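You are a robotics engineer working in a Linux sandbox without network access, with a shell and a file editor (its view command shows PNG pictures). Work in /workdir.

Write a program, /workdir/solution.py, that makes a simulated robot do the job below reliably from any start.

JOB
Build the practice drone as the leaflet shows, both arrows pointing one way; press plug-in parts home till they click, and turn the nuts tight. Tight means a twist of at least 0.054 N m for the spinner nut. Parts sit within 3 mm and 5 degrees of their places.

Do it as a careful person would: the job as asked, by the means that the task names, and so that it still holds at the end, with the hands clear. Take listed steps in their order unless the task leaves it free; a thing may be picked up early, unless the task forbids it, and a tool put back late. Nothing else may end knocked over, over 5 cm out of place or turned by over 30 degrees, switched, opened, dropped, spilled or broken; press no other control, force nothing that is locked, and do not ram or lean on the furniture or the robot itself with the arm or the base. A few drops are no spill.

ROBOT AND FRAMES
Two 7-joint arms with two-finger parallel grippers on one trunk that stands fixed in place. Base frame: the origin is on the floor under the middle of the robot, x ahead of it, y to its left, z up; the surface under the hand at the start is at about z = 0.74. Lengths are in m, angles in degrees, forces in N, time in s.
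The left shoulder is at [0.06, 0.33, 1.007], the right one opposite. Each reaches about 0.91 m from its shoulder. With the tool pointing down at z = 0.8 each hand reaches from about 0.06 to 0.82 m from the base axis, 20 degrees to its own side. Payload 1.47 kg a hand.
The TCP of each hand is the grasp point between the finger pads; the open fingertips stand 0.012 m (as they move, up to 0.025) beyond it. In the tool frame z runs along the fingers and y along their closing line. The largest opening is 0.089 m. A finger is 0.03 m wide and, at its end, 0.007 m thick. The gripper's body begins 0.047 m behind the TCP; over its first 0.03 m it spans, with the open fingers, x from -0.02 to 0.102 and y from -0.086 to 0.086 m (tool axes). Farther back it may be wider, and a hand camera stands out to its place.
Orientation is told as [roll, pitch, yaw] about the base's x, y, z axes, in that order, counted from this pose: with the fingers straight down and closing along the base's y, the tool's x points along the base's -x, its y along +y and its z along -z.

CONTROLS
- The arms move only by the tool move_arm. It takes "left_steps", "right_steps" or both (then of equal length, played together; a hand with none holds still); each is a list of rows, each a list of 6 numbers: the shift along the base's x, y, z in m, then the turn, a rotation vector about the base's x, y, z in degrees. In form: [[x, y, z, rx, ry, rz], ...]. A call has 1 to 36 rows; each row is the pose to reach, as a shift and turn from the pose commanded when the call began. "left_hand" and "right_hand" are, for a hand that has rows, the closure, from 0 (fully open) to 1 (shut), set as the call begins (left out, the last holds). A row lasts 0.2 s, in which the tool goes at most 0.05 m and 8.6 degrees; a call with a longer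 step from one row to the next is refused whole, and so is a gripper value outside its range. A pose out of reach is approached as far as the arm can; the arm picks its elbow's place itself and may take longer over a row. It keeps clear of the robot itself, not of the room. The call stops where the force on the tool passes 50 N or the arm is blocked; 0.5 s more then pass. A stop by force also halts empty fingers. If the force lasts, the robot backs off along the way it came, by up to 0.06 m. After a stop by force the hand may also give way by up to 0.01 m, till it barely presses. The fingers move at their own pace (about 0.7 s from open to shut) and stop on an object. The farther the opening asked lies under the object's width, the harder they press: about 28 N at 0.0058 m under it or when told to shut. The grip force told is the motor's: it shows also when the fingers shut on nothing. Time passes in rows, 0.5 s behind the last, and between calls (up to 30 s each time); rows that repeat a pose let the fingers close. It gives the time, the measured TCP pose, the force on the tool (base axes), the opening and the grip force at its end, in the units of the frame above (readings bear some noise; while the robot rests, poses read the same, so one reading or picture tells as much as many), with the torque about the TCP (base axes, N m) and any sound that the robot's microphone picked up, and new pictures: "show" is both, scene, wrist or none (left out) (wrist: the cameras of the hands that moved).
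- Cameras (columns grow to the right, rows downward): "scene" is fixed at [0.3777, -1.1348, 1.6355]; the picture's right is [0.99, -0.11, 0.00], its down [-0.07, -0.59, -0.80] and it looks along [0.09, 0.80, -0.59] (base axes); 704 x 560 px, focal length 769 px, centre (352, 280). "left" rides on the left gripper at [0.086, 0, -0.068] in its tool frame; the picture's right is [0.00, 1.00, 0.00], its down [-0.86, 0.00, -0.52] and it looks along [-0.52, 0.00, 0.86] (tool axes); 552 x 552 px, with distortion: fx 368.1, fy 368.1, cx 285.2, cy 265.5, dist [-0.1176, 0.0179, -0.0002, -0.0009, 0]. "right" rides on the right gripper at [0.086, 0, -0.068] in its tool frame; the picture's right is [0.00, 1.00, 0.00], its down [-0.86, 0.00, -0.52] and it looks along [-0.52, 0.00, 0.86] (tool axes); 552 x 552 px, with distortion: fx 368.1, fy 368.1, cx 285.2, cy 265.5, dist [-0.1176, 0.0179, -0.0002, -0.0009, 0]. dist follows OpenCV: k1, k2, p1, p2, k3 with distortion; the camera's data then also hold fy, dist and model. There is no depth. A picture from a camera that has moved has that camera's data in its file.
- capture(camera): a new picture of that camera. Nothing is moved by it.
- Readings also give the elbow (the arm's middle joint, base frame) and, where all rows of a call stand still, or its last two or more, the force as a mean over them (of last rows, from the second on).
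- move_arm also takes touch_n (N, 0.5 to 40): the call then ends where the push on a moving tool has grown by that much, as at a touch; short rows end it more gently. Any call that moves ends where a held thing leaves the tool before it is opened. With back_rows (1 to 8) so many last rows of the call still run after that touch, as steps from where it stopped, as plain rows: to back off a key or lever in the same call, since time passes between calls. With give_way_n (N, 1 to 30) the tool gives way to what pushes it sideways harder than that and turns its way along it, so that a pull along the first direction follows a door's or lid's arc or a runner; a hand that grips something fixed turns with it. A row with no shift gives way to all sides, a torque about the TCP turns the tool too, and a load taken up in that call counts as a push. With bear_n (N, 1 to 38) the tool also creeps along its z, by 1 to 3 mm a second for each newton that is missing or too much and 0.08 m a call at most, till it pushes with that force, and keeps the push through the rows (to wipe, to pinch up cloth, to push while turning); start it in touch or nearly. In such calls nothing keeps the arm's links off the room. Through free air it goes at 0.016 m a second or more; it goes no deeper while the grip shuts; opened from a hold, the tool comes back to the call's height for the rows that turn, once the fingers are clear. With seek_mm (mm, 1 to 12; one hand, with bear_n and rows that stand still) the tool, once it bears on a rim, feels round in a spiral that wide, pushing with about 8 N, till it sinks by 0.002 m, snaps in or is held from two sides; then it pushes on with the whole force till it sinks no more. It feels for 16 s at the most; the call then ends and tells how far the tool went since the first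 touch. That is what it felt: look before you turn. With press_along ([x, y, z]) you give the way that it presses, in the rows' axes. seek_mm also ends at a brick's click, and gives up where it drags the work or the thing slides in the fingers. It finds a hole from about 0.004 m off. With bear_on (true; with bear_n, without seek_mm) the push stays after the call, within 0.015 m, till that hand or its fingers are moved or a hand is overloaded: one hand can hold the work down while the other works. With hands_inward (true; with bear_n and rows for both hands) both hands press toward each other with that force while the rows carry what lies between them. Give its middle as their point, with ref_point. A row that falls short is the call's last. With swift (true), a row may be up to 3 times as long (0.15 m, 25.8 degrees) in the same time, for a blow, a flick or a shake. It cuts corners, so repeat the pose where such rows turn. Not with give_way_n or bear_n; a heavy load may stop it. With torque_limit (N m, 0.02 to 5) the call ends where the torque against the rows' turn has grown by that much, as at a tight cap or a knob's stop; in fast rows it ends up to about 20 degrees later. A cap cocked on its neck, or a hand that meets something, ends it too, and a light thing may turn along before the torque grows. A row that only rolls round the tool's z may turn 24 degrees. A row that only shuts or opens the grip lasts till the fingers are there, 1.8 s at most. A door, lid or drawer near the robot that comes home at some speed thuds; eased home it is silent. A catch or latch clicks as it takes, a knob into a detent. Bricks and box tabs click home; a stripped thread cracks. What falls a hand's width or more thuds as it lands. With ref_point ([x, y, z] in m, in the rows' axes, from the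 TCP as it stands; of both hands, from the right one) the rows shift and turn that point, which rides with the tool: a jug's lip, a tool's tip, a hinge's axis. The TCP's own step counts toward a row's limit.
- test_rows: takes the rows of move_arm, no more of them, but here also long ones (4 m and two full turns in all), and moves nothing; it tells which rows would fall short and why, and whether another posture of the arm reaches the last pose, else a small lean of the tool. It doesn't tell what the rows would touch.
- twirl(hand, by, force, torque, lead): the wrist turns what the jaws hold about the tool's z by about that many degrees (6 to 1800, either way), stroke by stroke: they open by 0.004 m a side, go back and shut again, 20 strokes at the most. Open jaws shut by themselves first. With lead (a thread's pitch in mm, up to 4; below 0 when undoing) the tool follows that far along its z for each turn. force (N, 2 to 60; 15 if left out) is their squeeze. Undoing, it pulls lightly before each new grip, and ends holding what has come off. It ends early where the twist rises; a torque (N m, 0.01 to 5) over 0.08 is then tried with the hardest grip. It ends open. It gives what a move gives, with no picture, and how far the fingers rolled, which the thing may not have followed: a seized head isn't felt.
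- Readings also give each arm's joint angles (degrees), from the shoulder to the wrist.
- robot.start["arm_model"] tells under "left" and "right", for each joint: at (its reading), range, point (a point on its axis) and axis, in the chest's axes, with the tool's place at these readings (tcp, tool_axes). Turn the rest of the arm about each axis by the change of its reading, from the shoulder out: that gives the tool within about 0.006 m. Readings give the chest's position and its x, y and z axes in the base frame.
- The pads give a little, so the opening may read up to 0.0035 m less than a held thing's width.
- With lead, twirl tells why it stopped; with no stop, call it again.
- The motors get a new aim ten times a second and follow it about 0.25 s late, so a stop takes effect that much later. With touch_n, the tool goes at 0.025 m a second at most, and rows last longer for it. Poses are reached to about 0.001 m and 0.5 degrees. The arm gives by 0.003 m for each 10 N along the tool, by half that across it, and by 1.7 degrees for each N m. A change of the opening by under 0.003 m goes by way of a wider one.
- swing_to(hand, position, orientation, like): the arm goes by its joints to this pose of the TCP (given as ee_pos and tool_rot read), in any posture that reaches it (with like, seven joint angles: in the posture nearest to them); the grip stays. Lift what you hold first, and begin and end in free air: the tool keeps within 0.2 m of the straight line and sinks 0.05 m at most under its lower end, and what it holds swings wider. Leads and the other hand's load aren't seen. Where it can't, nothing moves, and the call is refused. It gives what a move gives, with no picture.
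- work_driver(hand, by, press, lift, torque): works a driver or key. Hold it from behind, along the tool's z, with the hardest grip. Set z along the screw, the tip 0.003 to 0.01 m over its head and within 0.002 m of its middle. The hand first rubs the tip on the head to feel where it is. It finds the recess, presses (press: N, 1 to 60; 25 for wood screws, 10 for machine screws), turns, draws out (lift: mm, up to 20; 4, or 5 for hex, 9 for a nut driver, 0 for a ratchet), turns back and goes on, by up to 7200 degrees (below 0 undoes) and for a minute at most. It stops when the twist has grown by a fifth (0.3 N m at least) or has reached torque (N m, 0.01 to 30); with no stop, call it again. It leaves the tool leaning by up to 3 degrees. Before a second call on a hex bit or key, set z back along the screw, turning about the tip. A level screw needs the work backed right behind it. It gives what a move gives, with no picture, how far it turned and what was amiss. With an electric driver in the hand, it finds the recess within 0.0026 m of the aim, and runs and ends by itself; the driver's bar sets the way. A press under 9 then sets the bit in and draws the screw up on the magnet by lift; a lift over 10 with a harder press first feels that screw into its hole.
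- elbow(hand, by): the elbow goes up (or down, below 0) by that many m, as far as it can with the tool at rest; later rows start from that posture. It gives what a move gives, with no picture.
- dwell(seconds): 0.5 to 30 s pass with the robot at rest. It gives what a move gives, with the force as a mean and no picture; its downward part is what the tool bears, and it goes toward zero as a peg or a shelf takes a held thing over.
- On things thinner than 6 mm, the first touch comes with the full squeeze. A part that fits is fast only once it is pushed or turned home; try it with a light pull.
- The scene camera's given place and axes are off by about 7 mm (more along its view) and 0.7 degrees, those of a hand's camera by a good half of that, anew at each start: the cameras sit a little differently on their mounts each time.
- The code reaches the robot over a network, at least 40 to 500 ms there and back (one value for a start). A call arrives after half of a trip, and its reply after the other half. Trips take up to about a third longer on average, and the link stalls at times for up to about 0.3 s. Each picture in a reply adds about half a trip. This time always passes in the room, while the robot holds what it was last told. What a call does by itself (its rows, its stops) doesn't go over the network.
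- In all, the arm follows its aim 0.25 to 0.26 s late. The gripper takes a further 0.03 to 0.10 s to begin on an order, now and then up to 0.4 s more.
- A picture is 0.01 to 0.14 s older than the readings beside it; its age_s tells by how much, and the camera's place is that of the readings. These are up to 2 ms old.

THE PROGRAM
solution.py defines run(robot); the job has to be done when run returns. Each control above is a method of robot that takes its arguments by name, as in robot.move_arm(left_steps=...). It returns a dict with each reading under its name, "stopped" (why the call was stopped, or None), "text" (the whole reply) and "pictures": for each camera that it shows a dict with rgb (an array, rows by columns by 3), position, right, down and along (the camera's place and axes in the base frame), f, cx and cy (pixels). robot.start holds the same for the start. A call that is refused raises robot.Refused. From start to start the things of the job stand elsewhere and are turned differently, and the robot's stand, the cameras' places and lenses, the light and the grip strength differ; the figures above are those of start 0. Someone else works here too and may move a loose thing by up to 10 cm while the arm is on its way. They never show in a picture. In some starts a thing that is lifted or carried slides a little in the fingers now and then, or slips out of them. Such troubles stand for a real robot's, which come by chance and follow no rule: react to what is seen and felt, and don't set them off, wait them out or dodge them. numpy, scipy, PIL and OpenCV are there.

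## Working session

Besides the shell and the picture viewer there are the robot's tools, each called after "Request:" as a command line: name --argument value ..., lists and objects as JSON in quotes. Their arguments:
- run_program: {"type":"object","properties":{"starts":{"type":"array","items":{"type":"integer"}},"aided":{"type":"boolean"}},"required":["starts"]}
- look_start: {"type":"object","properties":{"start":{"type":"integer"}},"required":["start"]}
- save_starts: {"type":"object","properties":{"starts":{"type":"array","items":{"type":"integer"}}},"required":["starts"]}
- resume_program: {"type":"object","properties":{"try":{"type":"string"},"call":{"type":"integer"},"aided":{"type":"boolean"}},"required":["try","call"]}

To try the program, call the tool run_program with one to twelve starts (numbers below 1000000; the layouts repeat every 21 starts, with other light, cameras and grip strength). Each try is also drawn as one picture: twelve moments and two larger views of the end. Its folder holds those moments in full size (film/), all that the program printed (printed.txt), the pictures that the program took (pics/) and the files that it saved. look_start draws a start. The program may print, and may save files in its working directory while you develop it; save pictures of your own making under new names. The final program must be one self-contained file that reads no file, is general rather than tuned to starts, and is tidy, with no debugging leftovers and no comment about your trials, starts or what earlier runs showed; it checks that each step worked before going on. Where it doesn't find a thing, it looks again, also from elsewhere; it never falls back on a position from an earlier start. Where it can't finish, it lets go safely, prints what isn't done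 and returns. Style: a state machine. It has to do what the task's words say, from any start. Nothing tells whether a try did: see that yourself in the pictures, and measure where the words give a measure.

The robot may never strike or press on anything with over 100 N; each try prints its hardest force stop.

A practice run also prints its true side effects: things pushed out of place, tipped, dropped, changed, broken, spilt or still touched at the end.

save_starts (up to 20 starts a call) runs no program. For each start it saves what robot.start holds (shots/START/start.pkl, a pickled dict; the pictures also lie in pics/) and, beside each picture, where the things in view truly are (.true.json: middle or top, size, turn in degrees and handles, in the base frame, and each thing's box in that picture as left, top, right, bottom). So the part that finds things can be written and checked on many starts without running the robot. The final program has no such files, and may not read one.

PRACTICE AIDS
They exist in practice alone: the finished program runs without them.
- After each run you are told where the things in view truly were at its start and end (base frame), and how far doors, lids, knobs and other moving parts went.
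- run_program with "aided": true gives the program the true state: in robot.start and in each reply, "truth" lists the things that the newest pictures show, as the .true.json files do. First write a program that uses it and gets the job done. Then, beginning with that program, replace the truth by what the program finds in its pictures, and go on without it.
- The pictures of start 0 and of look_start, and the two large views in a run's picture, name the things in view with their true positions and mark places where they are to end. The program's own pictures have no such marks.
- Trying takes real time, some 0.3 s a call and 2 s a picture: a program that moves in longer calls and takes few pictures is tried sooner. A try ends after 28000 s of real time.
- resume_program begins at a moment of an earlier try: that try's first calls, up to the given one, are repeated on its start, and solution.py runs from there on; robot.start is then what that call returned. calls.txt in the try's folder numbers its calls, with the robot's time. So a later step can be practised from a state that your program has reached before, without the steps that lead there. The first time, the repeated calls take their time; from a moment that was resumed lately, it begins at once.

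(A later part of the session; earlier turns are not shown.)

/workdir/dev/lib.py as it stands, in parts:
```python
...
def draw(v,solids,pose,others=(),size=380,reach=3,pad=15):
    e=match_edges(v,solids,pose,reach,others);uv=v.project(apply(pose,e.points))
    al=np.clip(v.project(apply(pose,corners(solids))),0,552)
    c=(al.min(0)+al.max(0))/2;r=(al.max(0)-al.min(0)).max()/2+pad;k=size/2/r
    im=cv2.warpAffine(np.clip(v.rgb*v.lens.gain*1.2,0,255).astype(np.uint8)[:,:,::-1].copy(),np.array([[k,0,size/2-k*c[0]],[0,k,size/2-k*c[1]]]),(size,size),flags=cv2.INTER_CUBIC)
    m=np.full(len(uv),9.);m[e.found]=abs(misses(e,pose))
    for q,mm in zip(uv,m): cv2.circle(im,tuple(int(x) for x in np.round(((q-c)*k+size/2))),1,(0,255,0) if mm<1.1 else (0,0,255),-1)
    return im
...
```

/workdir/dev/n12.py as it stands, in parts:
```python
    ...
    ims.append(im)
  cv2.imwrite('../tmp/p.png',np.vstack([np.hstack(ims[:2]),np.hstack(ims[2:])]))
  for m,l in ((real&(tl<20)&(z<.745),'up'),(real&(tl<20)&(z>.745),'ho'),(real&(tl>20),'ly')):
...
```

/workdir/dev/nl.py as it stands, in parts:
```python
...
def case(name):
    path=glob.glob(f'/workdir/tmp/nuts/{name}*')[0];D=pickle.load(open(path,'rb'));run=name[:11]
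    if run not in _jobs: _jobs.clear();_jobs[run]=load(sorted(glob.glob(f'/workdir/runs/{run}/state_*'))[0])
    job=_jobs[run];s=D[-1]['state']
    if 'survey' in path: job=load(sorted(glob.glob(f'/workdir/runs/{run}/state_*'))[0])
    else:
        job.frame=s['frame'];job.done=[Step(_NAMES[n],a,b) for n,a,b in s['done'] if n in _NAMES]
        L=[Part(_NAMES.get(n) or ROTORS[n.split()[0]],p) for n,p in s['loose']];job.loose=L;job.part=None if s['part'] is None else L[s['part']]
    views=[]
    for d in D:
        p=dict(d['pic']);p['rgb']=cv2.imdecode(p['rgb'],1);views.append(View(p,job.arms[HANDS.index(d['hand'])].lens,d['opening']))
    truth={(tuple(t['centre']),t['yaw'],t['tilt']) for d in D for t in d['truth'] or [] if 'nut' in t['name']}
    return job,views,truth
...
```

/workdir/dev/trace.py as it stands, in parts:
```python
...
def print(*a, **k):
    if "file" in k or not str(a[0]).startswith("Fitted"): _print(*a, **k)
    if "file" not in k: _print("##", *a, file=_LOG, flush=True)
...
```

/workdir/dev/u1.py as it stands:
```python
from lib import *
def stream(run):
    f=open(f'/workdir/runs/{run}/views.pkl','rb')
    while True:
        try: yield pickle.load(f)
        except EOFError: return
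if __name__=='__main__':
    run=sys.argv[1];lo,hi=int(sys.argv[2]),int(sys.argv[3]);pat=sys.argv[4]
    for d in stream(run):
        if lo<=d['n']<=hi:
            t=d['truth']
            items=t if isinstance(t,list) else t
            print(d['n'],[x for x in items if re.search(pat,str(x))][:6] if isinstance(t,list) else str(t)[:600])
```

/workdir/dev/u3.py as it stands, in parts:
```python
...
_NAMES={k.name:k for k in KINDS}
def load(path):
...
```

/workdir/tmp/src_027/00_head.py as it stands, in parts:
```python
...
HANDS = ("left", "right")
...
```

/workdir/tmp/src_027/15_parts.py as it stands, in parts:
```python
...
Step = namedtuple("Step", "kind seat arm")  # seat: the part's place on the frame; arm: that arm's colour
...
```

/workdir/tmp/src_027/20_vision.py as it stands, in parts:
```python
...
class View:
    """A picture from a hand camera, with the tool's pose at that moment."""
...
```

```bash
cd /workdir/dev; cat > y2.py <<'EOF'
from u1 import *
from u3 import load,_NAMES
ims=[]
for run,n in (('028_start73',640),('028_start62',695),('027_start47',571),('028_start56',604)):
    job=load(sorted(glob.glob(f'/workdir/runs/{run}/state_*'))[0])
    for d in stream(run):
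        if d['n']!=n: continue
        s=d['state'];arm=s['todo'][0][2];step=[Step(_NAMES[n],a,b) for n,a,b in s['done'] if b==arm][1]
        p=dict(d['pic']);p['rgb']=cv2.imdecode(p['rgb'],1);v=View(p,job.arms[HANDS.index(d['hand'])].lens,d['opening'])
        ims.append(draw(v,step.kind.solids,s['frame']@step.seat,size=330));print(run,arm);break
cv2.imwrite('../tmp/p.png',np.hstack(ims))
EOF
python y2.py; cd ..; sed -n '590,606p' runs/028_start73/trace.txt | cut -c1-200 | sed 's/J=\[[^]]*\]//'; grep -h "passed\|50 N" runs/028_start{56,60}/trace.txt | cut -c1-300
```

```text
028_start73 blue
028_start62 blue
027_start47 yellow
028_start56 blue
     plan fit direct=True left cost 11 lean 0 w28 from [383.8 549.6   8. ] y19.3 t0.0 to [658.5  60.1  31. ] y-44.1 t0.0 1.2s
grasp [yellow motor] real 670
  311 808.0 l move_20 {'hand': 0.55} [383.1 549.4  95. ] y35.2 t0.7 F[ 0.7 -0.6 -0.9] w39.7    
  312 809.0 l move_1 {'hand': 0.55} [383.  549.2  94.9] y34.7 t0.1 F[-0.1  0.3  0.2] w39.7    
  313 810.0 l move_1 {'show': 'wrist'} [383.1 549.3  94.9] y34.7 t0.2 F[-0.5 -0.2 -0.4] w39.7    
     fit/grasp 0.84 n116 d[0.2 0.  0. ][0. 0. 0.]
  314 811.3 l move_1  [384.3 548.7  93.7] y34.2 t0.1 F[0.  0.  0.2] w39.7    
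  315 815.7 l move_18 {'touch_n': 5} [384.9 547.9  43. ] y34.2 t0.2 F[-0.5  0.7  0.5] w39.7    
  316 817.5 l move_4 {'hand': 1.0} [384.7 547.8  42.9] y34.2 t0.1 F[ 0.1 -0.3  0.6] w28.1    
  317 818.5 l move_1 {'show': 'wrist'} [384.7 547.8  42.9] y34.2 t0.1 F[ 0.6 -0.1  0.1] w28.1    
     fit/grasp 0.63 n129 d[0.  0.2 0. ][-0.   0.  -0.2]
  318 821.1 l move_8  [384.  549.4  75.6] y34.2 t0.1 F[ 0.2 -0.1 -1.1] w4.3    
carry [yellow motor] real 680
  319 822.1 l move_1 {'show': 'wrist'} [383.9 549.2  75.4] y34.2 t0.1 F[ 0.9 -0.4 -0.6] w4.3    
## Trying again: the yellow motor has slipped out
recover [yellow motor] real 681
  320 823.3 l move_1  [383.9 549.2  75.4] y34.2 t0.1 F[-0.1 -0.6 -0.7] w4.3    
  567 1582.8 r twirl {'by': 900, 'force': 20, 'torque': 0.08, 'lead': 0.8} [382.8 120.   98.2] y74.8 t0.6 F[ 0.4 -0.5 -0.2] w15.8 J=[ 25 106 -15  51 -10]  the force on the tool passed its limit at 50 N (the readings are from after the stop) {'stops so far': '1, the hardest at 50 N', 'fingers rolled'
  568 1584.1 r move_3 {'hand': 0.73} [383.1 119.7  99.1] y74.8 t0.6 F[-0.3 -0.2 -0.5] w24.0 J=[ 25 106 -15  51 -10]   {'stops so far': '1, the hardest at 50 N'}
  569 1585.0 r move_1  [383.3 119.7  99.3] y74.8 t0.1 F[ 0.3 -0.3  0.6] w24.0 J=[ 25 106 -14  50 -11]   {'stops so far': '1, the hardest at 50 N'}
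  570 1628.7 r twirl {'by': 900, 'force': 20, 'torque': 0.08, 'lead': 0.8} [383.5 120.9  98.4] y55.1 t0.3 F[-0.5 -0.7 -0.9] w25.1 J=[ 22 106 -12  50   7]  the twist at the wrist rose to the torque asked for {'stops so far': '1, the hardest at 50 N', 'fingers rolled': 545.0, 'strokes': 6}
  571 1630.0 r move_3 {'hand': 0.73} [383.5 120.9  98.4] y55.1 t0.3 F[-0.9 -0.3 -0.1] w24.5 J=[ 22 106 -12  50   7]   {'stops so far': '1, the hardest at 50 N'}
  572 1630.8 r move_1  [383.5 120.9  98.4] y55.1 t0.3 F[0.7 0.5 0.4] w24.5 J=[ 22 106 -12  50   7]   {'stops so far': '1, the hardest at 50 N'}
  573 1632.7 r move_4 {'hand': 1.0} [383.5 120.9  98.6] y55.1 t0.2 F[-0.4  0.   0.1] w15.9 J=[ 21 106 -12  50   8]   {'stops so far': '1, the hardest at 50 N'}
  574 1634.4 r move_5  [383.5 120.9  98.6] y58.5 t0.2 F[ 0.8 -0.7  0.1] w15.5 J=[ 22 106 -13  50   4]   {'stops so far': '1, the hardest at 50 N'}
  575 1635.9 r move_3 {'hand': 0.77} [383.6 120.9  98.5] y59.0 t0.2 F[-0.3  0.6  0.3] w20.0 J=[ 22 106 -13  50   4]   {'stops so far': '1, the hardest at 50 N'}
  576 1637.2 r move_3 {'bear_n': 10} [383.6 122.   90. ] y59.0 t0.3 F[-0.3 -0.2  5.9] w20.7 J=[ 22 106 -13  48   4] ['snap']  {'stops so far': '1, the hardest at 50 N'}
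  577 1639.9 r move_10  [383.8 120.6 136.3] y59.0 t0.2 F[-0.3 -0.9  0.2] w19.9 J=[ 23 104 -11  55   3]   {'stops so far': '1, the hardest at 50 N'}
  578 1640.8 r move_1 {'show': 'wrist'} [383.8 120.6 135.9] y59.0 t0.2 F[-0.1  0.6 -0.5] w19.9 J=[ 23 104 -11  55   3]   {'stops so far': '1, the hardest at 50 N'}
  579 1644.4 r move_12  [383.6 120.8 220.4] y59.0 t0.2 F[ 0.8  0.2 -0.5] w19.9 J=[24 97 -8 67  1]   {'stops so far': '1, the hardest at 50 N'}
  580 1647.6 r swing  [ 330.9 -599.7  309.7] y-44.9 t0.0 F[ 0.3 -0.3  0. ] w19.9 J=[  0 122   0  76   0]   {'stops so far': '1, the hardest at 50 N'}
  581 1652.5 l move_20 {'hand': 0.0} [417.5 174.9 196.7] y-5.7 t0.3 F[ 0.3  0.  -0.7] w89.0 J=[ 35 136  11  58   9]   {'stops so far': '1, the hardest at 50 N'}
  582 1656.8 l move_18 {'hand': 0.0} [ 497.8 -191.7   99.9] y-49.8 t0.2 F[0.  0.7 0.1] w89.0 J=[ 38  62 -32  71  14]   {'stops so far': '1, the hardest at 50 N'}
  583 1657.9 l move_2 {'hand': 0.0} [ 497.  -191.1   94.4] y-49.8 t0.2 F[-0.5  0.  -0.8] w89.0 J=[ 37  63 -32  70  14]   {'stops so far': '1, the hardest at 50 N'}
  584 1658.7 l move_1 {'show': 'wrist'} [ 496.9 -191.3   94.5] y-49.8 t0.2 F[0.2 0.3 0.3] w89.0 J=[ 37  63 -32  70  14]   {'stops so far': '1, the hardest at 50 N'}
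  585 1663.5 l move_20 {'hand': 0.0} [ 465.4 -212.9   93. ] y34.3 t29.1 F[-0.3 -0.1  0.7] w89.0 J=[ 12  60 -40  75 112]   {'stops so far': '1, the hardest at 50 N'}
  586 1665.2 l move_5 {'hand': 0.0} [ 464.5 -212.9   92.1] y39.4 t30.7 F[ 0.3 -0.1 -0.7] w89.0 J=[ 10  54 -39  80 115]   {'stops so far': '1, the hardest at 50 N'}
  587 1666.5 l move_3 {'hand': 0.0} [ 464.2 -214.    85.3] y39.4 t30.7 F[-0.1 -0.6  0.1] w89.0 J=[ 10  54 -39  79 115]   {'stops so far': '1, the hardest at 50 N'}
  588 1667.4 l move_1 {'show': 'wrist'} [ 464.2 -213.9   85.3] y39.4 t30.7 F[ 0.4 -0.1  0.2] w89.0 J=[ 10  54 -39  79 115]   {'stops so far': '1, the hardest at 50 N'}
  589 1670.2 l move_3  [ 463.  -213.6   93.2] y39.4 t30.7 F[ 0.3 -0.2 -0.3] w89.0 J=[ 10  54 -39  80 115]   {'stops so far': '1, the hardest at 50 N'}
  590 1674.9 l move_20 {'hand': 0.68} [ 493. -189.   93.] y-13.9 t0.5 F[ 0.   0.3 -0.6] w27.6 J=[ 33  66 -28  68  49]   {'stops so far': '1, the hardest at 50 N'}
  591 1676.0 l move_1 {'hand': 0.68} [ 493.4 -188.3   93. ] y-14.5 t0.5 F[-0.1 -0.9  1.2] w27.6 J=[ 33  66 -28  67  49]   {'stops so far': '1, the hardest at 50 N'}
  592 1678.5 l move_9 {'touch_n': 8, 'hand': 0.68} [ 493.6 -188.1   61.6] y-14.4 t0.5 F[-0.1  0.1 -0.5] w27.6 J=[ 32  67 -29  64  49]   {'stops so far': '1, the hardest at 50 N'}
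  593 1679.4 l move_1 {'show': 'wrist'} [ 493.6 -188.3   62.1] y-14.4 t0.5 F[-0.2  0.2  0.1] w27.6 J=[ 32  67 -29  64  49]   {'stops so far': '1, the hardest at 50 N'}
  594 1680.6 l move_2  [ 493.7 -188.4   62.1] y-15.0 t0.3 F[ 0.7 -0.8 -0.1] w27.6 J=[ 32  66 -29  66  48]   {'stops so far': '1, the hardest at 50 N'}
  595 1683.7 l move_12 {'touch_n': 5} [ 493.8 -189.3   26.4] y-14.9 t0.3 F[-0.3  0.4 -0.7] w27.6 J=[ 30  66 -30  62  49]   {'stops so far': '1, the hardest at 50 N'}
  596 1685.6 l move_4 {'hand': 1.0} [ 493.7 -189.5   26.6] y-14.9 t0.5 F[0.2 0.2 0.8] w15.4 J=[ 30  65 -29  63  49]   {'stops so far': '1, the hardest at 50 N'}
  597 1686.5 l move_1 {'show': 'wrist'} [ 493.8 -189.5   26.6] y-14.9 t0.5 F[-0.3 -0.6  1.3] w15.4 J=[ 30  65 -29  63  49]   {'stops so far': '1, the hardest at 50 N'}
  598 1688.9 l move_8  [ 494.  -190.2   58.8] y-15.0 t0.6 F[-0.2  0.1 -0.4] w15.4 J=[ 31  64 -28  66  48]   {'stops so far': '1, the hardest at 50 N'}
  599 1689.8 l move_1 {'show': 'wrist'} [ 494.3 -189.9   58.6] y-14.9 t0.6 F[ 0.  -0.1  0.6] w15.4 J=[ 31  64 -28  66  48]   {'stops so far': '1, the hardest at 50 N'}
  600 1693.0 l move_12  [ 493.8 -189.8  142.1] y-14.9 t0.6 F[-0.4  0.7  0. ] w15.4 J=[ 34  59 -27  76  47]   {'stops so far': '1, the hardest at 50 N'}
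  601 1697.8 l move_20  [589.5  97.7 141. ] y-15.5 t0.4 F[0.8 0.8 0. ] w15.4 J=[ 36  98 -20  59  21]   {'stops so far': '1, the hardest at 50 N'}
  602 1699.5 l move_5  [597.2 121.6 142.9] y-15.5 t0.4 F[-0.6  0.2  0.1] w15.4 J=[ 35  98 -19  59  18]   {'stops so far': '1, the hardest at 50 N'}
  603 1701.3 l move_5  [597.2 121.9 127.8] y-15.5 t0.4 F[0.2 0.  0.3] w15.4 J=[ 37  99 -21  57  19]   {'stops so far': '1, the hardest at 50 N'}
  604 1702.1 l move_1 {'show': 'wrist'} [597.2 121.8 128.1] y-15.5 t0.4 F[0.5 0.3 0.3] w15.4 J=[ 37  99 -21  57  19]   {'stops so far': '1, the hardest at 50 N'}
  605 1704.3 l move_6  [598.3 120.4 110.1] y-15.5 t0.2 F[ 0.1  0.  -0.2] w15.4 J=[ 35  99 -22  56  20]   {'stops so far': '1, the hardest at 50 N'}
  606 1707.3 l move_12 {'touch_n': 3} [598.  120.4 100.8] y-15.5 t0.3 F[-1.3 -0.3  0.4] w15.4 J=[ 35 100 -23  54  21]  the force on the tool changed by as much as was asked {'stops so far': '1, the hardest at 50 N'}
  607 1742.6 l twirl {'by': 900, 'force': 12, 'torque': 0.08, 'lead': 0.8} [597.4 120.1 100. ] y-54.3 t0.5 F[0.  0.4 0.1] w15.4 J=[ 25 100 -16  53 -22] ['pop'] it has come off its thread and is still held {'stops so far': '1, the hardest at 50 N', 'fingers rolled': 578.0, 'strokes': 5}
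  608 1744.0 l move_3 {'hand': 0.73} [597.4 120.1 100. ] y-54.3 t0.5 F[ 0.5 -0.6  0.2] w24.3 J=[ 25 100 -16  53 -22]   {'stops so far': '1, the hardest at 50 N'}
  609 1744.9 l move_1  [597.5 120.3  98.7] y-54.3 t0.1 F[-0.9 -0.2 -0.6] w24.3 J=[ 25 100 -16  53 -23]   {'stops so far': '1, the hardest at 50 N'}
  610 1803.9 l twirl {'by': 900, 'force': 20, 'torque': 0.08, 'lead': 0.8} [597.  120.7  98.5] y-55.4 t0.8 F[-0.4 -0.4  0.3] w24.6 J=[ 16 100 -11  52 -27]   {'stops so far': '1, the hardest at 50 N', 'fingers rolled': 900.0, 'strokes': 7}
  611 1805.2 l move_3 {'hand': 0.73} [597.  120.7  98.5] y-55.4 t0.8 F[-0.6 -0.8  0.2] w23.7 J=[ 16 100 -11  52 -27]   {'stops so far': '1, the hardest at 50 N'}
  612 1806.1 l move_1  [595.9 121.   98.2] y-55.4 t0.3 F[-0.1 -0.2 -0.3] w23.7 J=[ 16 101 -10  52 -27]   {'stops so far': '1, the hardest at 50 N'}
  613 1851.7 l twirl {'by': 900, 'force': 20, 'torque': 0.08, 'lead': 0.8} [596.6 120.7  98. ] y-146.3 t0.8 F[0.3 0.1 1.2] w24.7 J=[  30  100  -20   54 -112]  the twist at the wrist rose to the torque asked for {'stops so far': '1, the hardest at 50 N', 'fingers rolled': 643.0, 'strokes': 6}
  614 1852.9 l move_3 {'hand': 0.73} [596.6 120.7  98. ] y-146.3 t0.8 F[-0.3 -0.3  0.4] w23.5 J=[  30  100  -20   54 -112]   {'stops so far': '1, the hardest at 50 N'}
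  615 1854.2 l move_2  [597.8 120.6  99.1] y-146.3 t0.4 F[ 0.5  0.3 -0.9] w23.5 J=[  30   99  -20   54 -112]   {'stops so far': '1, the hardest at 50 N'}
  616 1855.8 l move_4 {'hand': 1.0} [597.9 120.6  99.2] y-146.3 t0.3 F[ 0.5 -0.4 -0.3] w15.7 J=[  30   99  -20   54 -112]   {'stops so far': '1, the hardest at 50 N'}
  617 1857.5 l move_5  [596.8 120.8  99.1] y-142.8 t0.2 F[0.5 0.4 0.2] w15.7 J=[  30  100  -19   54 -109]   {'stops so far': '1, the hardest at 50 N'}
  618 1859.0 l move_3 {'hand': 0.77} [596.9 119.9  99.1] y-142.8 t0.2 F[ 0.4 -0.6  0.7] w20.2 J=[  30  100  -20   54 -109]   {'stops so far': '1, the hardest at 50 N'}
  619 1860.3 l move_3 {'bear_n': 10} [597.7 119.5  92.9] y-142.9 t0.3 F[-4.5  1.2  8.7] w20.5 J=[  30  100  -20   53 -109] ['snap']  {'stops so far': '1, the hardest at 50 N'}
  620 1863.0 l move_10  [596.7 120.  138.3] y-142.8 t0.2 F[-1.   0.6  0.2] w19.8 J=[  31   98  -17   58 -110]   {'stops so far': '1, the hardest at 50 N'}
  621 1863.9 l move_1 {'show': 'wrist'} [596.4 120.  137.6] y-142.8 t0.2 F[-0.2 -0.2 -0.4] w19.8 J=[  31   98  -17   58 -110]   {'stops so far': '1, the hardest at 50 N'}
  622 1867.4 l move_12  [596.8 119.6 220.2] y-142.8 t0.2 F[-0.7 -0.1  0. ] w19.8 J=[  33   90  -14   70 -112]   {'stops so far': '1, the hardest at 50 N'}
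  623 1870.6 l swing  [329.8 600.4 309.9] y44.9 t0.2 F[-0.7  0.1  0. ] w19.8 J=[  0 122   0  76   0]   {'stops so far': '1, the hardest at 50 N'}
  624 1876.1 r move_20 {'hand': 0.0} [ 621.9 -425.2  104.3] y-9.9 t0.4 F[ 0.2 -0.1 -0.7] w89.0 J=[ 15 102  -8  51   6]   {'stops so far': '1, the hardest at 50 N'}
  625 1877.6 r move_4 {'hand': 0.0} [ 633.9 -417.4   95.3] y-8.5 t0.2 F[ 0.4 -0.2  1. ] w89.0 J=[ 15 100  -9  51   6]   {'stops so far': '1, the hardest at 50 N'}
  626 1878.5 r move_1 {'show': 'wrist'} [ 633.6 -417.6   95.5] y-8.5 t0.2 F[ 0.4 -0.7 -0.3] w89.0 J=[ 15 100  -9  51   6]   {'stops so far': '1, the hardest at 50 N'}
  627 1883.3 r move_20 {'hand': 0.0} [ 634.1 -380.7   93.4] y-92.9 t28.9 F[0.3 0.2 1.1] w89.0 J=[-10  98 -28  57 114]   {'stops so far': '1, the hardest at 50 N'}
  628 1884.9 r move_5 {'hand': 0.0} [ 634.1 -378.1   93.4] y-98.4 t30.7 F[-0.5 -0.4  0.5] w89.0 J=[-11  94 -27  62 118]   {'stops so far': '1, the hardest at 50 N'}
  629 1886.2 r move_3 {'hand': 0.0} [ 633.8 -378.2   85.4] y-98.4 t30.7 F[-0.8 -0.2  0. ] w89.0 J=[-11  94 -27  61 119]   {'stops so far': '1, the hardest at 50 N'}
  630 1887.1 r move_1 {'show': 'wrist'} [ 634.  -378.1   85.9] y-98.4 t30.7 F[0.2 0.7 0.4] w89.0 J=[-11  94 -27  61 119]   {'stops so far': '1, the hardest at 50 N'}
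  631 1889.5 r move_3  [ 633.7 -378.    94. ] y-98.4 t30.6 F[-0.6  0.3 -0.2] w89.0 J=[-11  94 -27  62 118]   {'stops so far': '1, the hardest at 50 N'}
  632 1894.2 r move_20 {'hand': 0.68} [ 629.2 -414.3   94. ] y-18.3 t1.6 F[-0.4  0.1 -0.3] w27.6 J=[ 13 103  -8  48  15]   {'stops so far': '1, the hardest at 50 N'}
  633 1895.7 r move_4 {'hand': 0.68} [ 629.5 -416.1   94. ] y-15.2 t0.1 F[-0.6 -0.6  1.1] w27.6 J=[ 13 101  -8  51  12]   {'stops so far': '1, the hardest at 50 N'}
  634 1898.2 r move_9 {'touch_n': 8, 'hand': 0.68} [ 628.7 -416.3   62.5] y-15.2 t0.1 F[ 0.6 -0.4 -0.1] w27.6 J=[ 12 102  -9  47  13]   {'stops so far': '1, the hardest at 50 N'}
  635 1899.1 r move_1 {'show': 'wrist'} [ 628.7 -416.3   62.8] y-15.2 t0.1 F[-0.7  0.1 -0.3] w27.6 J=[ 12 102  -9  47  13]   {'stops so far': '1, the hardest at 50 N'}
  636 1900.1 r move_1  [ 628.7 -416.6   62.9] y-14.7 t0.4 F[ 0.2  0.2 -0.9] w27.6 J=[ 13 102  -9  47  12]   {'stops so far': '1, the hardest at 50 N'}
  637 1903.4 r move_12 {'touch_n': 5} [ 628.9 -416.2   27.6] y-14.7 t0.4 F[ 0.1 -0.1  0. ] w27.6 J=[ 14 102 -11  43  13]   {'stops so far': '1, the hardest at 50 N'}
  638 1905.3 r move_4 {'hand': 1.0} [ 629.  -416.2   27.9] y-14.7 t0.4 F[ 0.5 -0.3 -0.1] w15.9 J=[ 14 102 -11  43  13]   {'stops so far': '1, the hardest at 50 N'}
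  639 1906.2 r move_1 {'show': 'wrist'} [ 629.  -416.2   27.9] y-14.7 t0.4 F[ 0.4 -0.1 -0.8] w15.9 J=[ 14 102 -11  43  13]   {'stops so far': '1, the hardest at 50 N'}
  640 1908.7 r move_8  [ 628.  -416.    59.2] y-14.7 t0.4 F[-0.2 -0.4  0.8] w15.9 J=[ 14 102 -10  46  12]   {'stops so far': '1, the hardest at 50 N'}
  641 1909.6 r move_1 {'show': 'wrist'} [ 628.1 -416.    59.2] y-14.7 t0.4 F[-1.1 -0.4  0.6] w15.9 J=[ 14 102 -10  46  12]   {'stops so far': '1, the hardest at 50 N'}
  642 1913.4 r move_11  [ 627.5 -416.3  127.6] y-14.7 t0.4 F[-0.1  0.1  0.6] w15.9 J=[ 15 100  -8  55  11]   {'stops so far': '1, the hardest at 50 N'}
  643 1918.1 r move_20  [ 596.9 -116.1  128.1] y26.0 t0.3 F[ 1.  -0.4  0.7] w15.9 J=[ 28  98 -16  56   6]   {'stops so far': '1, the hardest at 50 N'}
  644 1919.8 r move_5  [594.7 -91.  128.4] y29.7 t0.3 F[ 0.2  0.7 -0.2] w15.9 J=[ 29  96 -17  57   5]   {'stops so far': '1, the hardest at 50 N'}
  645 1920.6 r move_1 {'show': 'wrist'} [594.8 -91.4 128.5] y29.7 t0.3 F[ 0.7  0.5 -0.8] w15.9 J=[ 29  96 -17  57   5]   {'stops so far': '1, the hardest at 50 N'}
  646 1922.9 r move_6  [595.2 -90.4 111.4] y29.7 t0.2 F[ 0.3  0.5 -0.4] w15.9 J=[ 28  97 -18  55   6]   {'stops so far': '1, the hardest at 50 N'}
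  647 1925.9 r move_12 {'touch_n': 3} [595.4 -90.8 101.9] y29.7 t0.4 F[ 0.2 -0.1  1.1] w15.9 J=[ 28  97 -18  55   6] ['pop'] the force on the tool changed by as much as was asked {'stops so far': '1, the hardest at 50 N'}
< truncated lines 103-193 >
...3 F[0.2 0.1 0.1] w20.1 J=[  0 122   0  77   0]   {'stops so far': '1, the hardest at 50 N'}
  506 1494.8 l move_20 {'hand': 0.0} [419.  183.3 184.8] y-8.1 t0.2 F[-0.3  0.1  0.1] w88.9 J=[ 34 138  10  56   6]   {'stops so far': '1, the hardest at 50 N'}
  507 1498.7 l move_16 {'hand': 0.0} [ 484.7 -122.5   94.1] y-46.8 t0.1 F[1.4 0.2 0. ] w88.9 J=[ 39  86 -30  61  17]   {'stops so far': '1, the hardest at 50 N'}
  508 1499.6 l move_1 {'show': 'wrist'} [ 484.6 -122.2   94.2] y-46.8 t0.1 F[-0.5  0.2 -0.6] w88.9 J=[ 39  86 -30  61  17]   {'stops so far': '1, the hardest at 50 N'}
  509 1504.4 l move_20 {'hand': 0.0} [ 456.5 -142.3   92.9] y37.9 t29.1 F[ 0.7 -0.7 -0.2] w88.9 J=[ 13  85 -41  67 119]   {'stops so far': '1, the hardest at 50 N'}
  510 1506.1 l move_5 {'hand': 0.0} [ 455.3 -143.9   92.2] y43.2 t31.1 F[ 0.4  0.2 -0.5] w88.9 J=[ 12  80 -40  72 123]   {'stops so far': '1, the hardest at 50 N'}
  511 1507.4 l move_3 {'hand': 0.0} [ 454.2 -143.5   84.9] y43.1 t31.1 F[ 1.  -0.2  0.6] w88.9 J=[ 12  80 -41  71 123]   {'stops so far': '1, the hardest at 50 N'}
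  512 1508.2 l move_1 {'show': 'wrist'} [ 454.2 -143.6   85.1] y43.1 t31.1 F[ 0.1 -0.3  0.2] w88.9 J=[ 12  80 -41  71 123]   {'stops so far': '1, the hardest at 50 N'}
  513 1510.7 l move_3  [ 455.1 -143.9   93.5] y43.2 t31.0 F[0.  0.6 0.7] w88.9 J=[ 12  80 -40  72 123]   {'stops so far': '1, the hardest at 50 N'}
  514 1515.4 l move_20 {'hand': 0.68} [ 480.2 -119.    93. ] y-39.6 t1.6 F[0.1 0.2 0.5] w27.7 J=[ 38  90 -29  57  24]   {'stops so far': '1, the hardest at 50 N'}
  515 1517.1 l move_5 {'hand': 0.68} [ 481.3 -118.5   92.8] y-44.7 t0.5 F[-0.8  0.8 -0.1] w27.7 J=[ 39  88 -29  60  19]   {'stops so far': '1, the hardest at 50 N'}
  516 1519.6 l move_9 {'touch_n': 8, 'hand': 0.68} [ 481.  -118.8   62. ] y-44.7 t0.5 F[-0.2  0.  -0.6] w27.7 J=[ 37  89 -31  56  20]   {'stops so far': '1, the hardest at 50 N'}
  517 1520.5 l move_1 {'show': 'wrist'} [ 481.2 -118.7   62.4] y-44.7 t0.5 F[-0.3 -0.5  0.5] w27.7 J=[ 37  89 -31  56  20]   {'stops so far': '1, the hardest at 50 N'}
  518 1521.5 l move_1  [ 481.9 -117.4   62.4] y-45.2 t0.2 F[-0.3  0.4 -0.3] w27.7 J=[ 37  89 -31  57  19]   {'stops so far': '1, the hardest at 50 N'}
  519 1524.6 l move_12 {'touch_n': 5} [ 482.1 -116.4   26.9] y-45.2 t0.2 F[-0.1  0.1  0.4] w27.7 J=[ 35  90 -33  52  20]   {'stops so far': '1, the hardest at 50 N'}
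  520 1526.3 l move_4 {'hand': 1.0} [ 482.1 -116.4   26.8] y-45.2 t0.2 F[ 0.1 -0.9 -0.2] w16.1 J=[ 35  90 -33  52  20]   {'stops so far': '1, the hardest at 50 N'}
  521 1527.2 l move_1 {'show': 'wrist'} [ 482.  -116.4   26.8] y-45.2 t0.2 F[ 0.   1.1 -0.1] w16.1 J=[ 35  90 -33  52  20]   {'stops so far': '1, the hardest at 50 N'}
  522 1529.7 l move_8  [ 481.3 -116.9   58.9] y-45.2 t0.3 F[-0.3 -0.5  0.5] w16.1 J=[ 36  90 -31  56  20]   {'stops so far': '1, the hardest at 50 N'}
  523 1530.5 l move_1 {'show': 'wrist'} [ 481.4 -116.8   58.6] y-45.2 t0.1 F[ 0.4  0.6 -0.4] w16.1 J=[ 36  89 -31  56  20]   {'stops so far': '1, the hardest at 50 N'}
  524 1533.8 l move_12  [ 482.5 -117.4  142.7] y-45.2 t0.2 F[ 0.4 -0.5  0.7] w16.1 J=[ 41  85 -27  65  17]   {'stops so far': '1, the hardest at 50 N'}
  525 1538.5 l move_20  [651.5 141.7 142.8] y-14.9 t0.2 F[-0.3 -1.   0.5] w16.1 J=[ 31  83 -20  65  14]   {'stops so far': '1, the hardest at 50 N'}
  526 1540.4 l move_6  [673.1 176.5 142.9] y-11.0 t0.3 F[-0.3 -0.4 -0.9] w16.1 J=[ 29  80 -20  66  14]   {'stops so far': '1, the hardest at 50 N'}
  527 1542.1 l move_5  [673.6 177.2 128.2] y-11.0 t0.3 F[-0.5  0.6  0.1] w16.1 J=[ 29  80 -20  64  14]   {'stops so far': '1, the hardest at 50 N'}
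  528 1543.0 l move_1 {'show': 'wrist'} [673.7 177.  128.5] y-11.0 t0.3 F[-0.4  0.4 -0.3] w16.1 J=[ 29  80 -20  64  14]   {'stops so far': '1, the hardest at 50 N'}
  529 1545.2 l move_6  [672.8 175.8 109.3] y-10.9 t0.1 F[-0.7  0.2  0. ] w16.1 J=[ 28  82 -21  61  15]   {'stops so far': '1, the hardest at 50 N'}
  530 1548.3 l move_12 {'touch_n': 3} [673.  176.3 100.9] y-11.0 t0.2 F[-0.1  0.   1.1] w16.1 J=[ 28  83 -21  60  15] ['pop']  {'stops so far': '1, the hardest at 50 N'}
  531 1598.0 l twirl {'by': 900, 'force': 12, 'torque': 0.08, 'lead': 0.8} [673.7 176.7  99.8] y168.6 t1.2 F[ 0.2 -0.6  0.8] w24.9 J=[  41   83  -32   62 -160]   {'stops so far': '1, the hardest at 50 N', 'fingers rolled': 900.0, 'strokes': 6}
  532 1599.3 l move_3 {'hand': 0.73} [673.7 176.8  99.9] y168.6 t1.2 F[-0.3  0.4  0. ] w24.0 J=[  41   83  -32   62 -160]   {'stops so far': '1, the hardest at 50 N'}
  533 1600.4 l move_2  [673.7 175.8  98.4] y168.5 t0.3 F[0.2 0.3 0.4] w24.0 J=[  40   81  -32   64 -160]   {'stops so far': '1, the hardest at 50 N'}
  534 1658.2 l twirl {'by': 900, 'force': 20, 'torque': 0.08, 'lead': 0.8} [673.9 176.8  97.4] y168.6 t0.7 F[ 0.3  0.2 -0.1] w24.7 J=[  36   82  -28   62 -162]   {'stops so far': '1, the hardest at 50 N', 'fingers rolled': 900.0, 'strokes': 6}
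  535 1659.5 l move_3 {'hand': 0.73} [673.9 176.8  97.4] y168.6 t0.7 F[1.  0.6 0.4] w24.7 J=[  36   82  -28   62 -162]   {'stops so far': '1, the hardest at 50 N'}
  536 1660.5 l move_1  [674.1 176.8  98.7] y168.6 t0.3 F[-0.2 -0.1 -0.6] w24.7 J=[  36   82  -28   63 -162]   {'stops so far': '1, the hardest at 50 N'}
  537 1701.8 l twirl {'by': 900, 'force': 20, 'torque': 0.08, 'lead': 0.8} [673.6 175.4  97.8] y-35.2 t0.7 F[ 1.   0.1 -0.8] w24.7 J=[  7  82  -6  59 -18]  the twist at the wrist rose to the torque asked for {'stops so far': '1, the hardest at 50 N', 'fingers rolled': 371.0, 'strokes': 5}
  538 1703.1 l move_3 {'hand': 0.73} [673.6 175.4  97.8] y-35.2 t0.7 F[ 0.1 -0.8  0.4] w24.7 J=[  7  82  -6  59 -18]   {'stops so far': '1, the hardest at 50 N'}
  539 1704.0 l move_1  [673.4 175.3  99.4] y-35.2 t0.3 F[-0.3  0.3 -0.3] w24.7 J=[  7  83  -6  58 -18]   {'stops so far': '1, the hardest at 50 N'}
  540 1705.7 l move_4 {'hand': 1.0} [673.4 175.7  99. ] y-35.2 t0.1 F[-0.2  1.  -0.1] w16.1 J=[  7  83  -5  58 -18]   {'stops so far': '1, the hardest at 50 N'}
  541 1707.3 l move_5  [673.3 175.   98.9] y-32.2 t0.4 F[-0.1  0.   1.8] w16.1 J=[  6  83  -5  58 -15]   {'stops so far': '1, the hardest at 50 N'}
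  542 1708.8 l move_3 {'hand': 0.77} [673.3 175.2  98.1] y-31.8 t0.1 F[-1.   0.4  0. ] w19.9 J=[  6  83  -5  58 -15]   {'stops so far': '1, the hardest at 50 N'}
  543 1710.1 l move_3 {'bear_n': 10} [674.3 174.7  93.1] y-31.8 t0.1 F[-3.2  0.7  8.6] w19.9 J=[  6  83  -5  57 -15] ['snap']  {'stops so far': '1, the hardest at 50 N'}
  544 1712.8 l move_10  [673.6 175.5 137.1] y-31.8 t0.1 F[ 0.   0.2 -0.2] w19.9 J=[  7  80  -5  63 -15]   {'stops so far': '1, the hardest at 50 N'}
  545 1713.7 l move_1 {'show': 'wrist'} [673.6 175.5 136.7] y-31.8 t0.1 F[-0.3 -1.5 -0.1] w19.9 J=[  7  80  -5  63 -15]   {'stops so far': '1, the hardest at 50 N'}
  546 1717.3 l move_12  [674.  175.1 219.6] y-31.8 t0.1 F[ 0.7 -0.7 -0.5] w19.9 J=[  7  71  -4  75 -15]   {'stops so far': '1, the hardest at 50 N'}
  547 1719.2 l swing  [328.2 600.2 310. ] y45.0 t0.2 F[ 0.7 -0.6  0. ] w19.9 J=[ -1 123   0  76   0]   {'stops so far': '1, the hardest at 50 N'}
  548 1724.0 r move_20 {'hand': 0.0} [ 611.9 -357.5  105.8] y-4.1 t0.3 F[-0.3  0.  -0.5] w89.0 J=[ 18 106 -10  51   8]   {'stops so far': '1, the hardest at 50 N'}
  549 1726.4 r move_5 {'hand': 0.0} [ 628.1 -341.6   95. ] y-1.5 t0.2 F[-0.3  0.8  0.3] w89.0 J=[ 18 103 -11  50   8]   {'stops so far': '1, the hardest at 50 N'}
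  550 1727.3 r move_1 {'show': 'wrist'} [ 628.  -341.6   94.9] y-1.5 t0.1 F[-0.7 -0.2 -0.9] w89.0 J=[ 18 103 -11  50   8]   {'stops so far': '1, the hardest at 50 N'}
  551 1732.1 r move_20 {'hand': 0.0} [ 604.7 -309.3   94. ] y-60.3 t30.6 F[ 1.2  0.2 -0.2] w89.0 J=[ -4 118 -46  40 106]   {'stops so far': '1, the hardest at 50 N'}
  552 1733.0 r move_1 {'hand': 0.0} [ 604.9 -309.3   94. ] y-60.8 t30.6 F[ 0.3 -0.2  0. ] w89.0 J=[ -4 118 -45  40 106]   {'stops so far': '1, the hardest at 50 N'}
  553 1734.2 r move_3 {'hand': 0.0} [ 604.7 -309.7   86.7] y-60.8 t30.6 F[0.  0.7 0. ] w89.0 J=[ -4 118 -46  40 107]   {'stops so far': '1, the hardest at 50 N'}
  554 1735.1 r move_1 {'show': 'wrist'} [ 604.4 -309.7   86.5] y-60.8 t30.6 F[-0.1  0.2  1.2] w89.0 J=[ -4 118 -46  40 107]   {'stops so far': '1, the hardest at 50 N'}
  555 1737.5 r move_3  [ 604.4 -310.    93.1] y-60.8 t30.6 F[-0.6 -0.9 -0.3] w89.0 J=[ -4 118 -45  40 106]   {'stops so far': '1, the hardest at 50 N'}
  556 1742.2 r move_20 {'hand': 0.68} [ 623.5 -340.6   92.9] y-1.1 t0.8 F[ 0.4  1.3 -0.4] w27.6 J=[ 19 105 -11  48   8]   {'stops so far': '1, the hardest at 50 N'}
  557 1743.3 r move_2 {'hand': 0.68} [ 623.3 -342.2   93.1] y-0.2 t0.4 F[0.  0.2 0.3] w27.6 J=[ 19 105 -11  49   6]   {'stops so far': '1, the hardest at 50 N'}
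  558 1745.8 r move_9 {'touch_n': 8, 'hand': 0.68} [ 623.  -341.9   62.1] y-0.2 t0.4 F[ 0.3 -0.4 -0.2] w27.6 J=[ 18 106 -12  45   7]   {'stops so far': '1, the hardest at 50 N'}
  559 1746.7 r move_1 {'show': 'wrist'} [ 623.1 -341.7   62.5] y-0.2 t0.4 F[ 0.2  0.2 -0.3] w27.6 J=[ 18 106 -12  45   7]   {'stops so far': '1, the hardest at 50 N'}
  560 1747.9 r move_2  [ 624.1 -342.5   61.3] y0.3 t0.4 F[0.3 0.1 0.3] w27.6 J=[ 18 105 -13  46   7]   {'stops so far': '1, the hardest at 50 N'}
  561 1751.0 r move_12 {'touch_n': 5} [ 623.2 -342.    26. ] y0.3 t0.3 F[ 0.7  0.6 -0.4] w27.6 J=[ 16 106 -14  41   8]   {'stops so far': '1, the hardest at 50 N'}
  562 1752.7 r move_4 {'hand': 1.0} [ 623.2 -342.1   26.2] y0.3 t0.4 F[-0.6  0.3 -0.3] w15.9 J=[ 16 106 -14  41   8]   {'stops so far': '1, the hardest at 50 N'}
  563 1753.6 r move_1 {'show': 'wrist'} [ 623.2 -342.1   26.2] y0.3 t0.4 F[ 0.1  0.7 -0.1] w15.9 J=[ 16 106 -14  41   8]   {'stops so far': '1, the hardest at 50 N'}
  564 1756.0 r move_8  [ 624.  -342.4   59.4] y0.3 t0.4 F[-0.3  0.3 -0.8] w15.9 J=[ 17 105 -13  45   7]   {'stops so far': '1, the hardest at 50 N'}
  565 1756.9 r move_1 {'show': 'wrist'} [ 623.9 -342.4   59.2] y0.3 t0.4 F[-0.5 -0.7  0.1] w15.9 J=[ 17 105 -13  45   7]   {'stops so far': '1, the hardest at 50 N'}
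  566 1759.6 r move_9  [ 623.3 -342.7  101. ] y0.3 t0.3 F[0.4 0.7 0.6] w15.9 J=[ 18 104 -11  50   6]   {'stops so far': '1, the hardest at 50 N'}
  567 1764.2 r move_20  [632.  -49.7 126.7] y32.5 t0.3 F[-0.2 -0.3 -0.1] w15.9 J=[ 27  79 -20  65   4]   {'stops so far': '1, the hardest at 50 N'}
  568 1765.8 r move_4  [632.9 -33.  128.6] y34.3 t0.3 F[0.5 1.1 0.1] w15.9 J=[ 27  75 -20  66   4]   {'stops so far': '1, the hardest at 50 N'}
  569 1766.7 r move_1 {'show': 'wrist'} [633.  -33.4 128.7] y34.3 t0.3 F[-0.4 -0.1 -0.6] w15.9 J=[ 27  76 -20  66   4]   {'stops so far': '1, the hardest at 50 N'}
  570 1768.9 r move_6  [633.1 -33.7 109.5] y34.3 t0.3 F[-0.2 -0.4  0.3] w15.9 J=[ 27  77 -20  63   4]   {'stops so far': '1, the hardest at 50 N'}
  571 1772.3 r move_12 {'touch_n': 3} [632.6 -32.9  99.9] y34.3 t0.2 F[-0.4  1.3  0. ] w15.9 J=[ 27  78 -21  62   4] ['pop'] the force on the tool changed by as much as was asked {'stops so far': '1, the hardest at 50 N'}
  572 1830.0 r twirl {'by': 900, 'force': 12, 'torque': 0.08, 'lead': 0.8} [632.3 -33.   98.4] y33.8 t0.7 F[-0.1 -0.1  0.2] w24.6 J=[ 13  78 -11  60   0]   {'stops so far': '1, the hardest at 50 N', 'fingers rolled': 900.0, 'strokes': 7}
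  573 1831.5 r move_3 {'hand': 0.73} [632.3 -33.   98.3] y33.8 t0.7 F[-0.5 -0.1  0.3] w23.9 J=[ 13  78 -11  60   0]   {'stops so far': '1, the hardest at 50 N'}
  574 1832.4 r move_1  [632.2 -33.   98.3] y33.8 t0.1 F[-0.5 -0.3 -0.6] w23.9 J=[ 14  78 -10  60  -1]   {'stops so far': '1, the hardest at 50 N'}
  575 1882.0 r twirl {'by': 900, 'force': 20, 'torque': 0.08, 'lead': 0.8} [633.4 -33.3  96.8] y-146.6 t1.0 F[-0.1 -0.4 -0.6] w24.9 J=[-22  78  18  61 164]   {'stops so far': '1, the hardest at 50 N', 'fingers rolled': 900.0, 'strokes': 6}
  576 1883.3 r move_3 {'hand': 0.73} [633.4 -33.2  96.8] y-146.6 t1.0 F[-0.7  0.2  0. ] w24.9 J=[-22  78  18  61 164]   {'stops so far': '1, the hardest at 50 N'}
  577 1884.4 r move_2  [634.2 -32.4  99.4] y-146.6 t0.2 F[-0.1  0.3  0.1] w24.9 J=[-22  78  17  62 165]   {'stops so far': '1, the hardest at 50 N'}
  578 1925.4 r twirl {'by': 900, 'force': 20, 'torque': 0.08, 'lead': 0.8} [633.4 -32.7  99.1] y9.3 t0.1 F[ 0.   0.2 -0.6] w24.9 J=[ 6 78 -5 60 21]  the twist at the wrist rose to the torque asked for {'stops so far': '1, the hardest at 50 N', 'fingers rolled': 371.0, 'strokes': 5}
  579 1926.7 r move_3 {'hand': 0.73} [633.4 -32.8  99.1] y9.3 t0.1 F[-0.5 -0.5 -0.7] w24.9 J=[ 6 78 -5 60 21]   {'stops so far': '1, the hardest at 50 N'}
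  580 1927.6 r move_1  [633.5 -32.7  98. ] y9.3 t0.1 F[-0.5 -1.1 -0.1] w24.9 J=[ 6 78 -5 60 21]   {'stops so far': '1, the hardest at 50 N'}
  581 1929.2 r move_4 {'hand': 1.0} [634.1 -31.8  98.2] y9.3 t0.1 F[ 0.6 -1.2  0.3] w15.3 J=[ 6 78 -5 60 21]   {'stops so far': '1, the hardest at 50 N'}
  582 1930.9 r move_5  [633.7 -32.   98.3] y13.0 t0.3 F[ 0.5 -0.5 -0.2] w15.3 J=[ 7 78 -5 60 17]   {'stops so far': '1, the hardest at 50 N'}
  583 1932.4 r move_3 {'hand': 0.77} [633.7 -32.   98.3] y13.0 t0.2 F[-0.6 -0.7 -0.8] w20.1 J=[ 7 78 -5 60 18]   {'stops so far': '1, the hardest at 50 N'}
  584 1933.7 r move_3 {'bear_n': 10} [633.9 -32.2  85.5] y12.9 t0.2 F[-0.5 -0.6 -0.3] w20.1 J=[ 6 79 -5 58 18] ['snap']  {'stops so far': '1, the hardest at 50 N'}
  585 1936.4 r move_10  [632.5 -31.8 135.9] y13.0 t0.2 F[ 0.3 -0.8 -0.5] w20.1 J=[ 7 76 -5 64 17]   {'stops so far': '1, the hardest at 50 N'}
  586 1937.3 r move_1 {'show': 'wrist'} [632.5 -31.7 135.8] y13.0 t0.2 F[-0.1  0.1  0.5] w20.1 J=[ 7 76 -5 64 17]   {'stops so far': '1, the hardest at 50 N'}
  587 1940.8 r move_12  [634.6 -32.2 220.3] y13.0 t0.2 F[-0.5  0.5  0.2] w20.1 J=[ 7 66 -4 77 17]   {'stops so far': '1, the hardest at 50 N'}
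  588 1943.1 r swing  [ 329.2 -600.1  310.1] y-44.8 t0.2 F[-0.6 -0.1 -0.7] w20.1 J=[  0 122   0  76   0]   {'stops so far': '1, the hardest at 50 N'}
  589 1948.0 l move_20 {'hand': 0.0} [559.6 233.8 250.8] y61.6 t0.3 F[ 0.8  0.1 -0.2] w88.9 J=[ 35 105  -5  68  76]   {'stops so far': '1, the hardest at 50 N'}
  590 1950.1 l move_7 {'hand': 0.0} [593.6 182.1 240.4] y64.2 t0.2 F[ 0.9  0.9 -0.1] w88.9 J=[ 38  95 -12  70  88]   {'stops so far': '1, the hardest at 50 N'}
  591 1951.0 l move_1 {'show': 'wrist'} [593.5 182.2 240.4] y64.2 t0.2 F[0.4 0.3 0. ] w88.9 J=[ 38  95 -12  70  88]   {'stops so far': '1, the hardest at 50 N'}
  592 1955.7 l move_20 {'hand': 0.0} [563.4  33.4 241.3] y-53.8 t0.3 F[ 0.3 -0.7  0.3] w88.9 J=[ 58  85 -28  77  -6]   {'stops so far': '1, the hardest at 50 N'}
  593 1958.2 l move_9 {'hand': 0.0} [555.5  -6.4 239.4] y-86.2 t0.1 F[-0.3 -0.4 -0.8] w88.9 J=[ 60  80 -34  80 -33]   {'stops so far': '1, the hardest at 50 N'}
  594 1959.2 l move_1 {'show': 'wrist'} [555.4  -6.4 239.6] y-86.2 t0.2 F[ 0.7 -0.3 -0.4] w88.9 J=[ 60  80 -34  80 -33]   {'stops so far': '1, the hardest at 50 N'}
  595 1966.6 l swing  [329.4 599.9 310. ] y45.0 t0.2 F[ 1.  -0.4  0.4] w88.9 J=[  0 123   0  76   0]   {'stops so far': '1, the hardest at 50 N'}
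```

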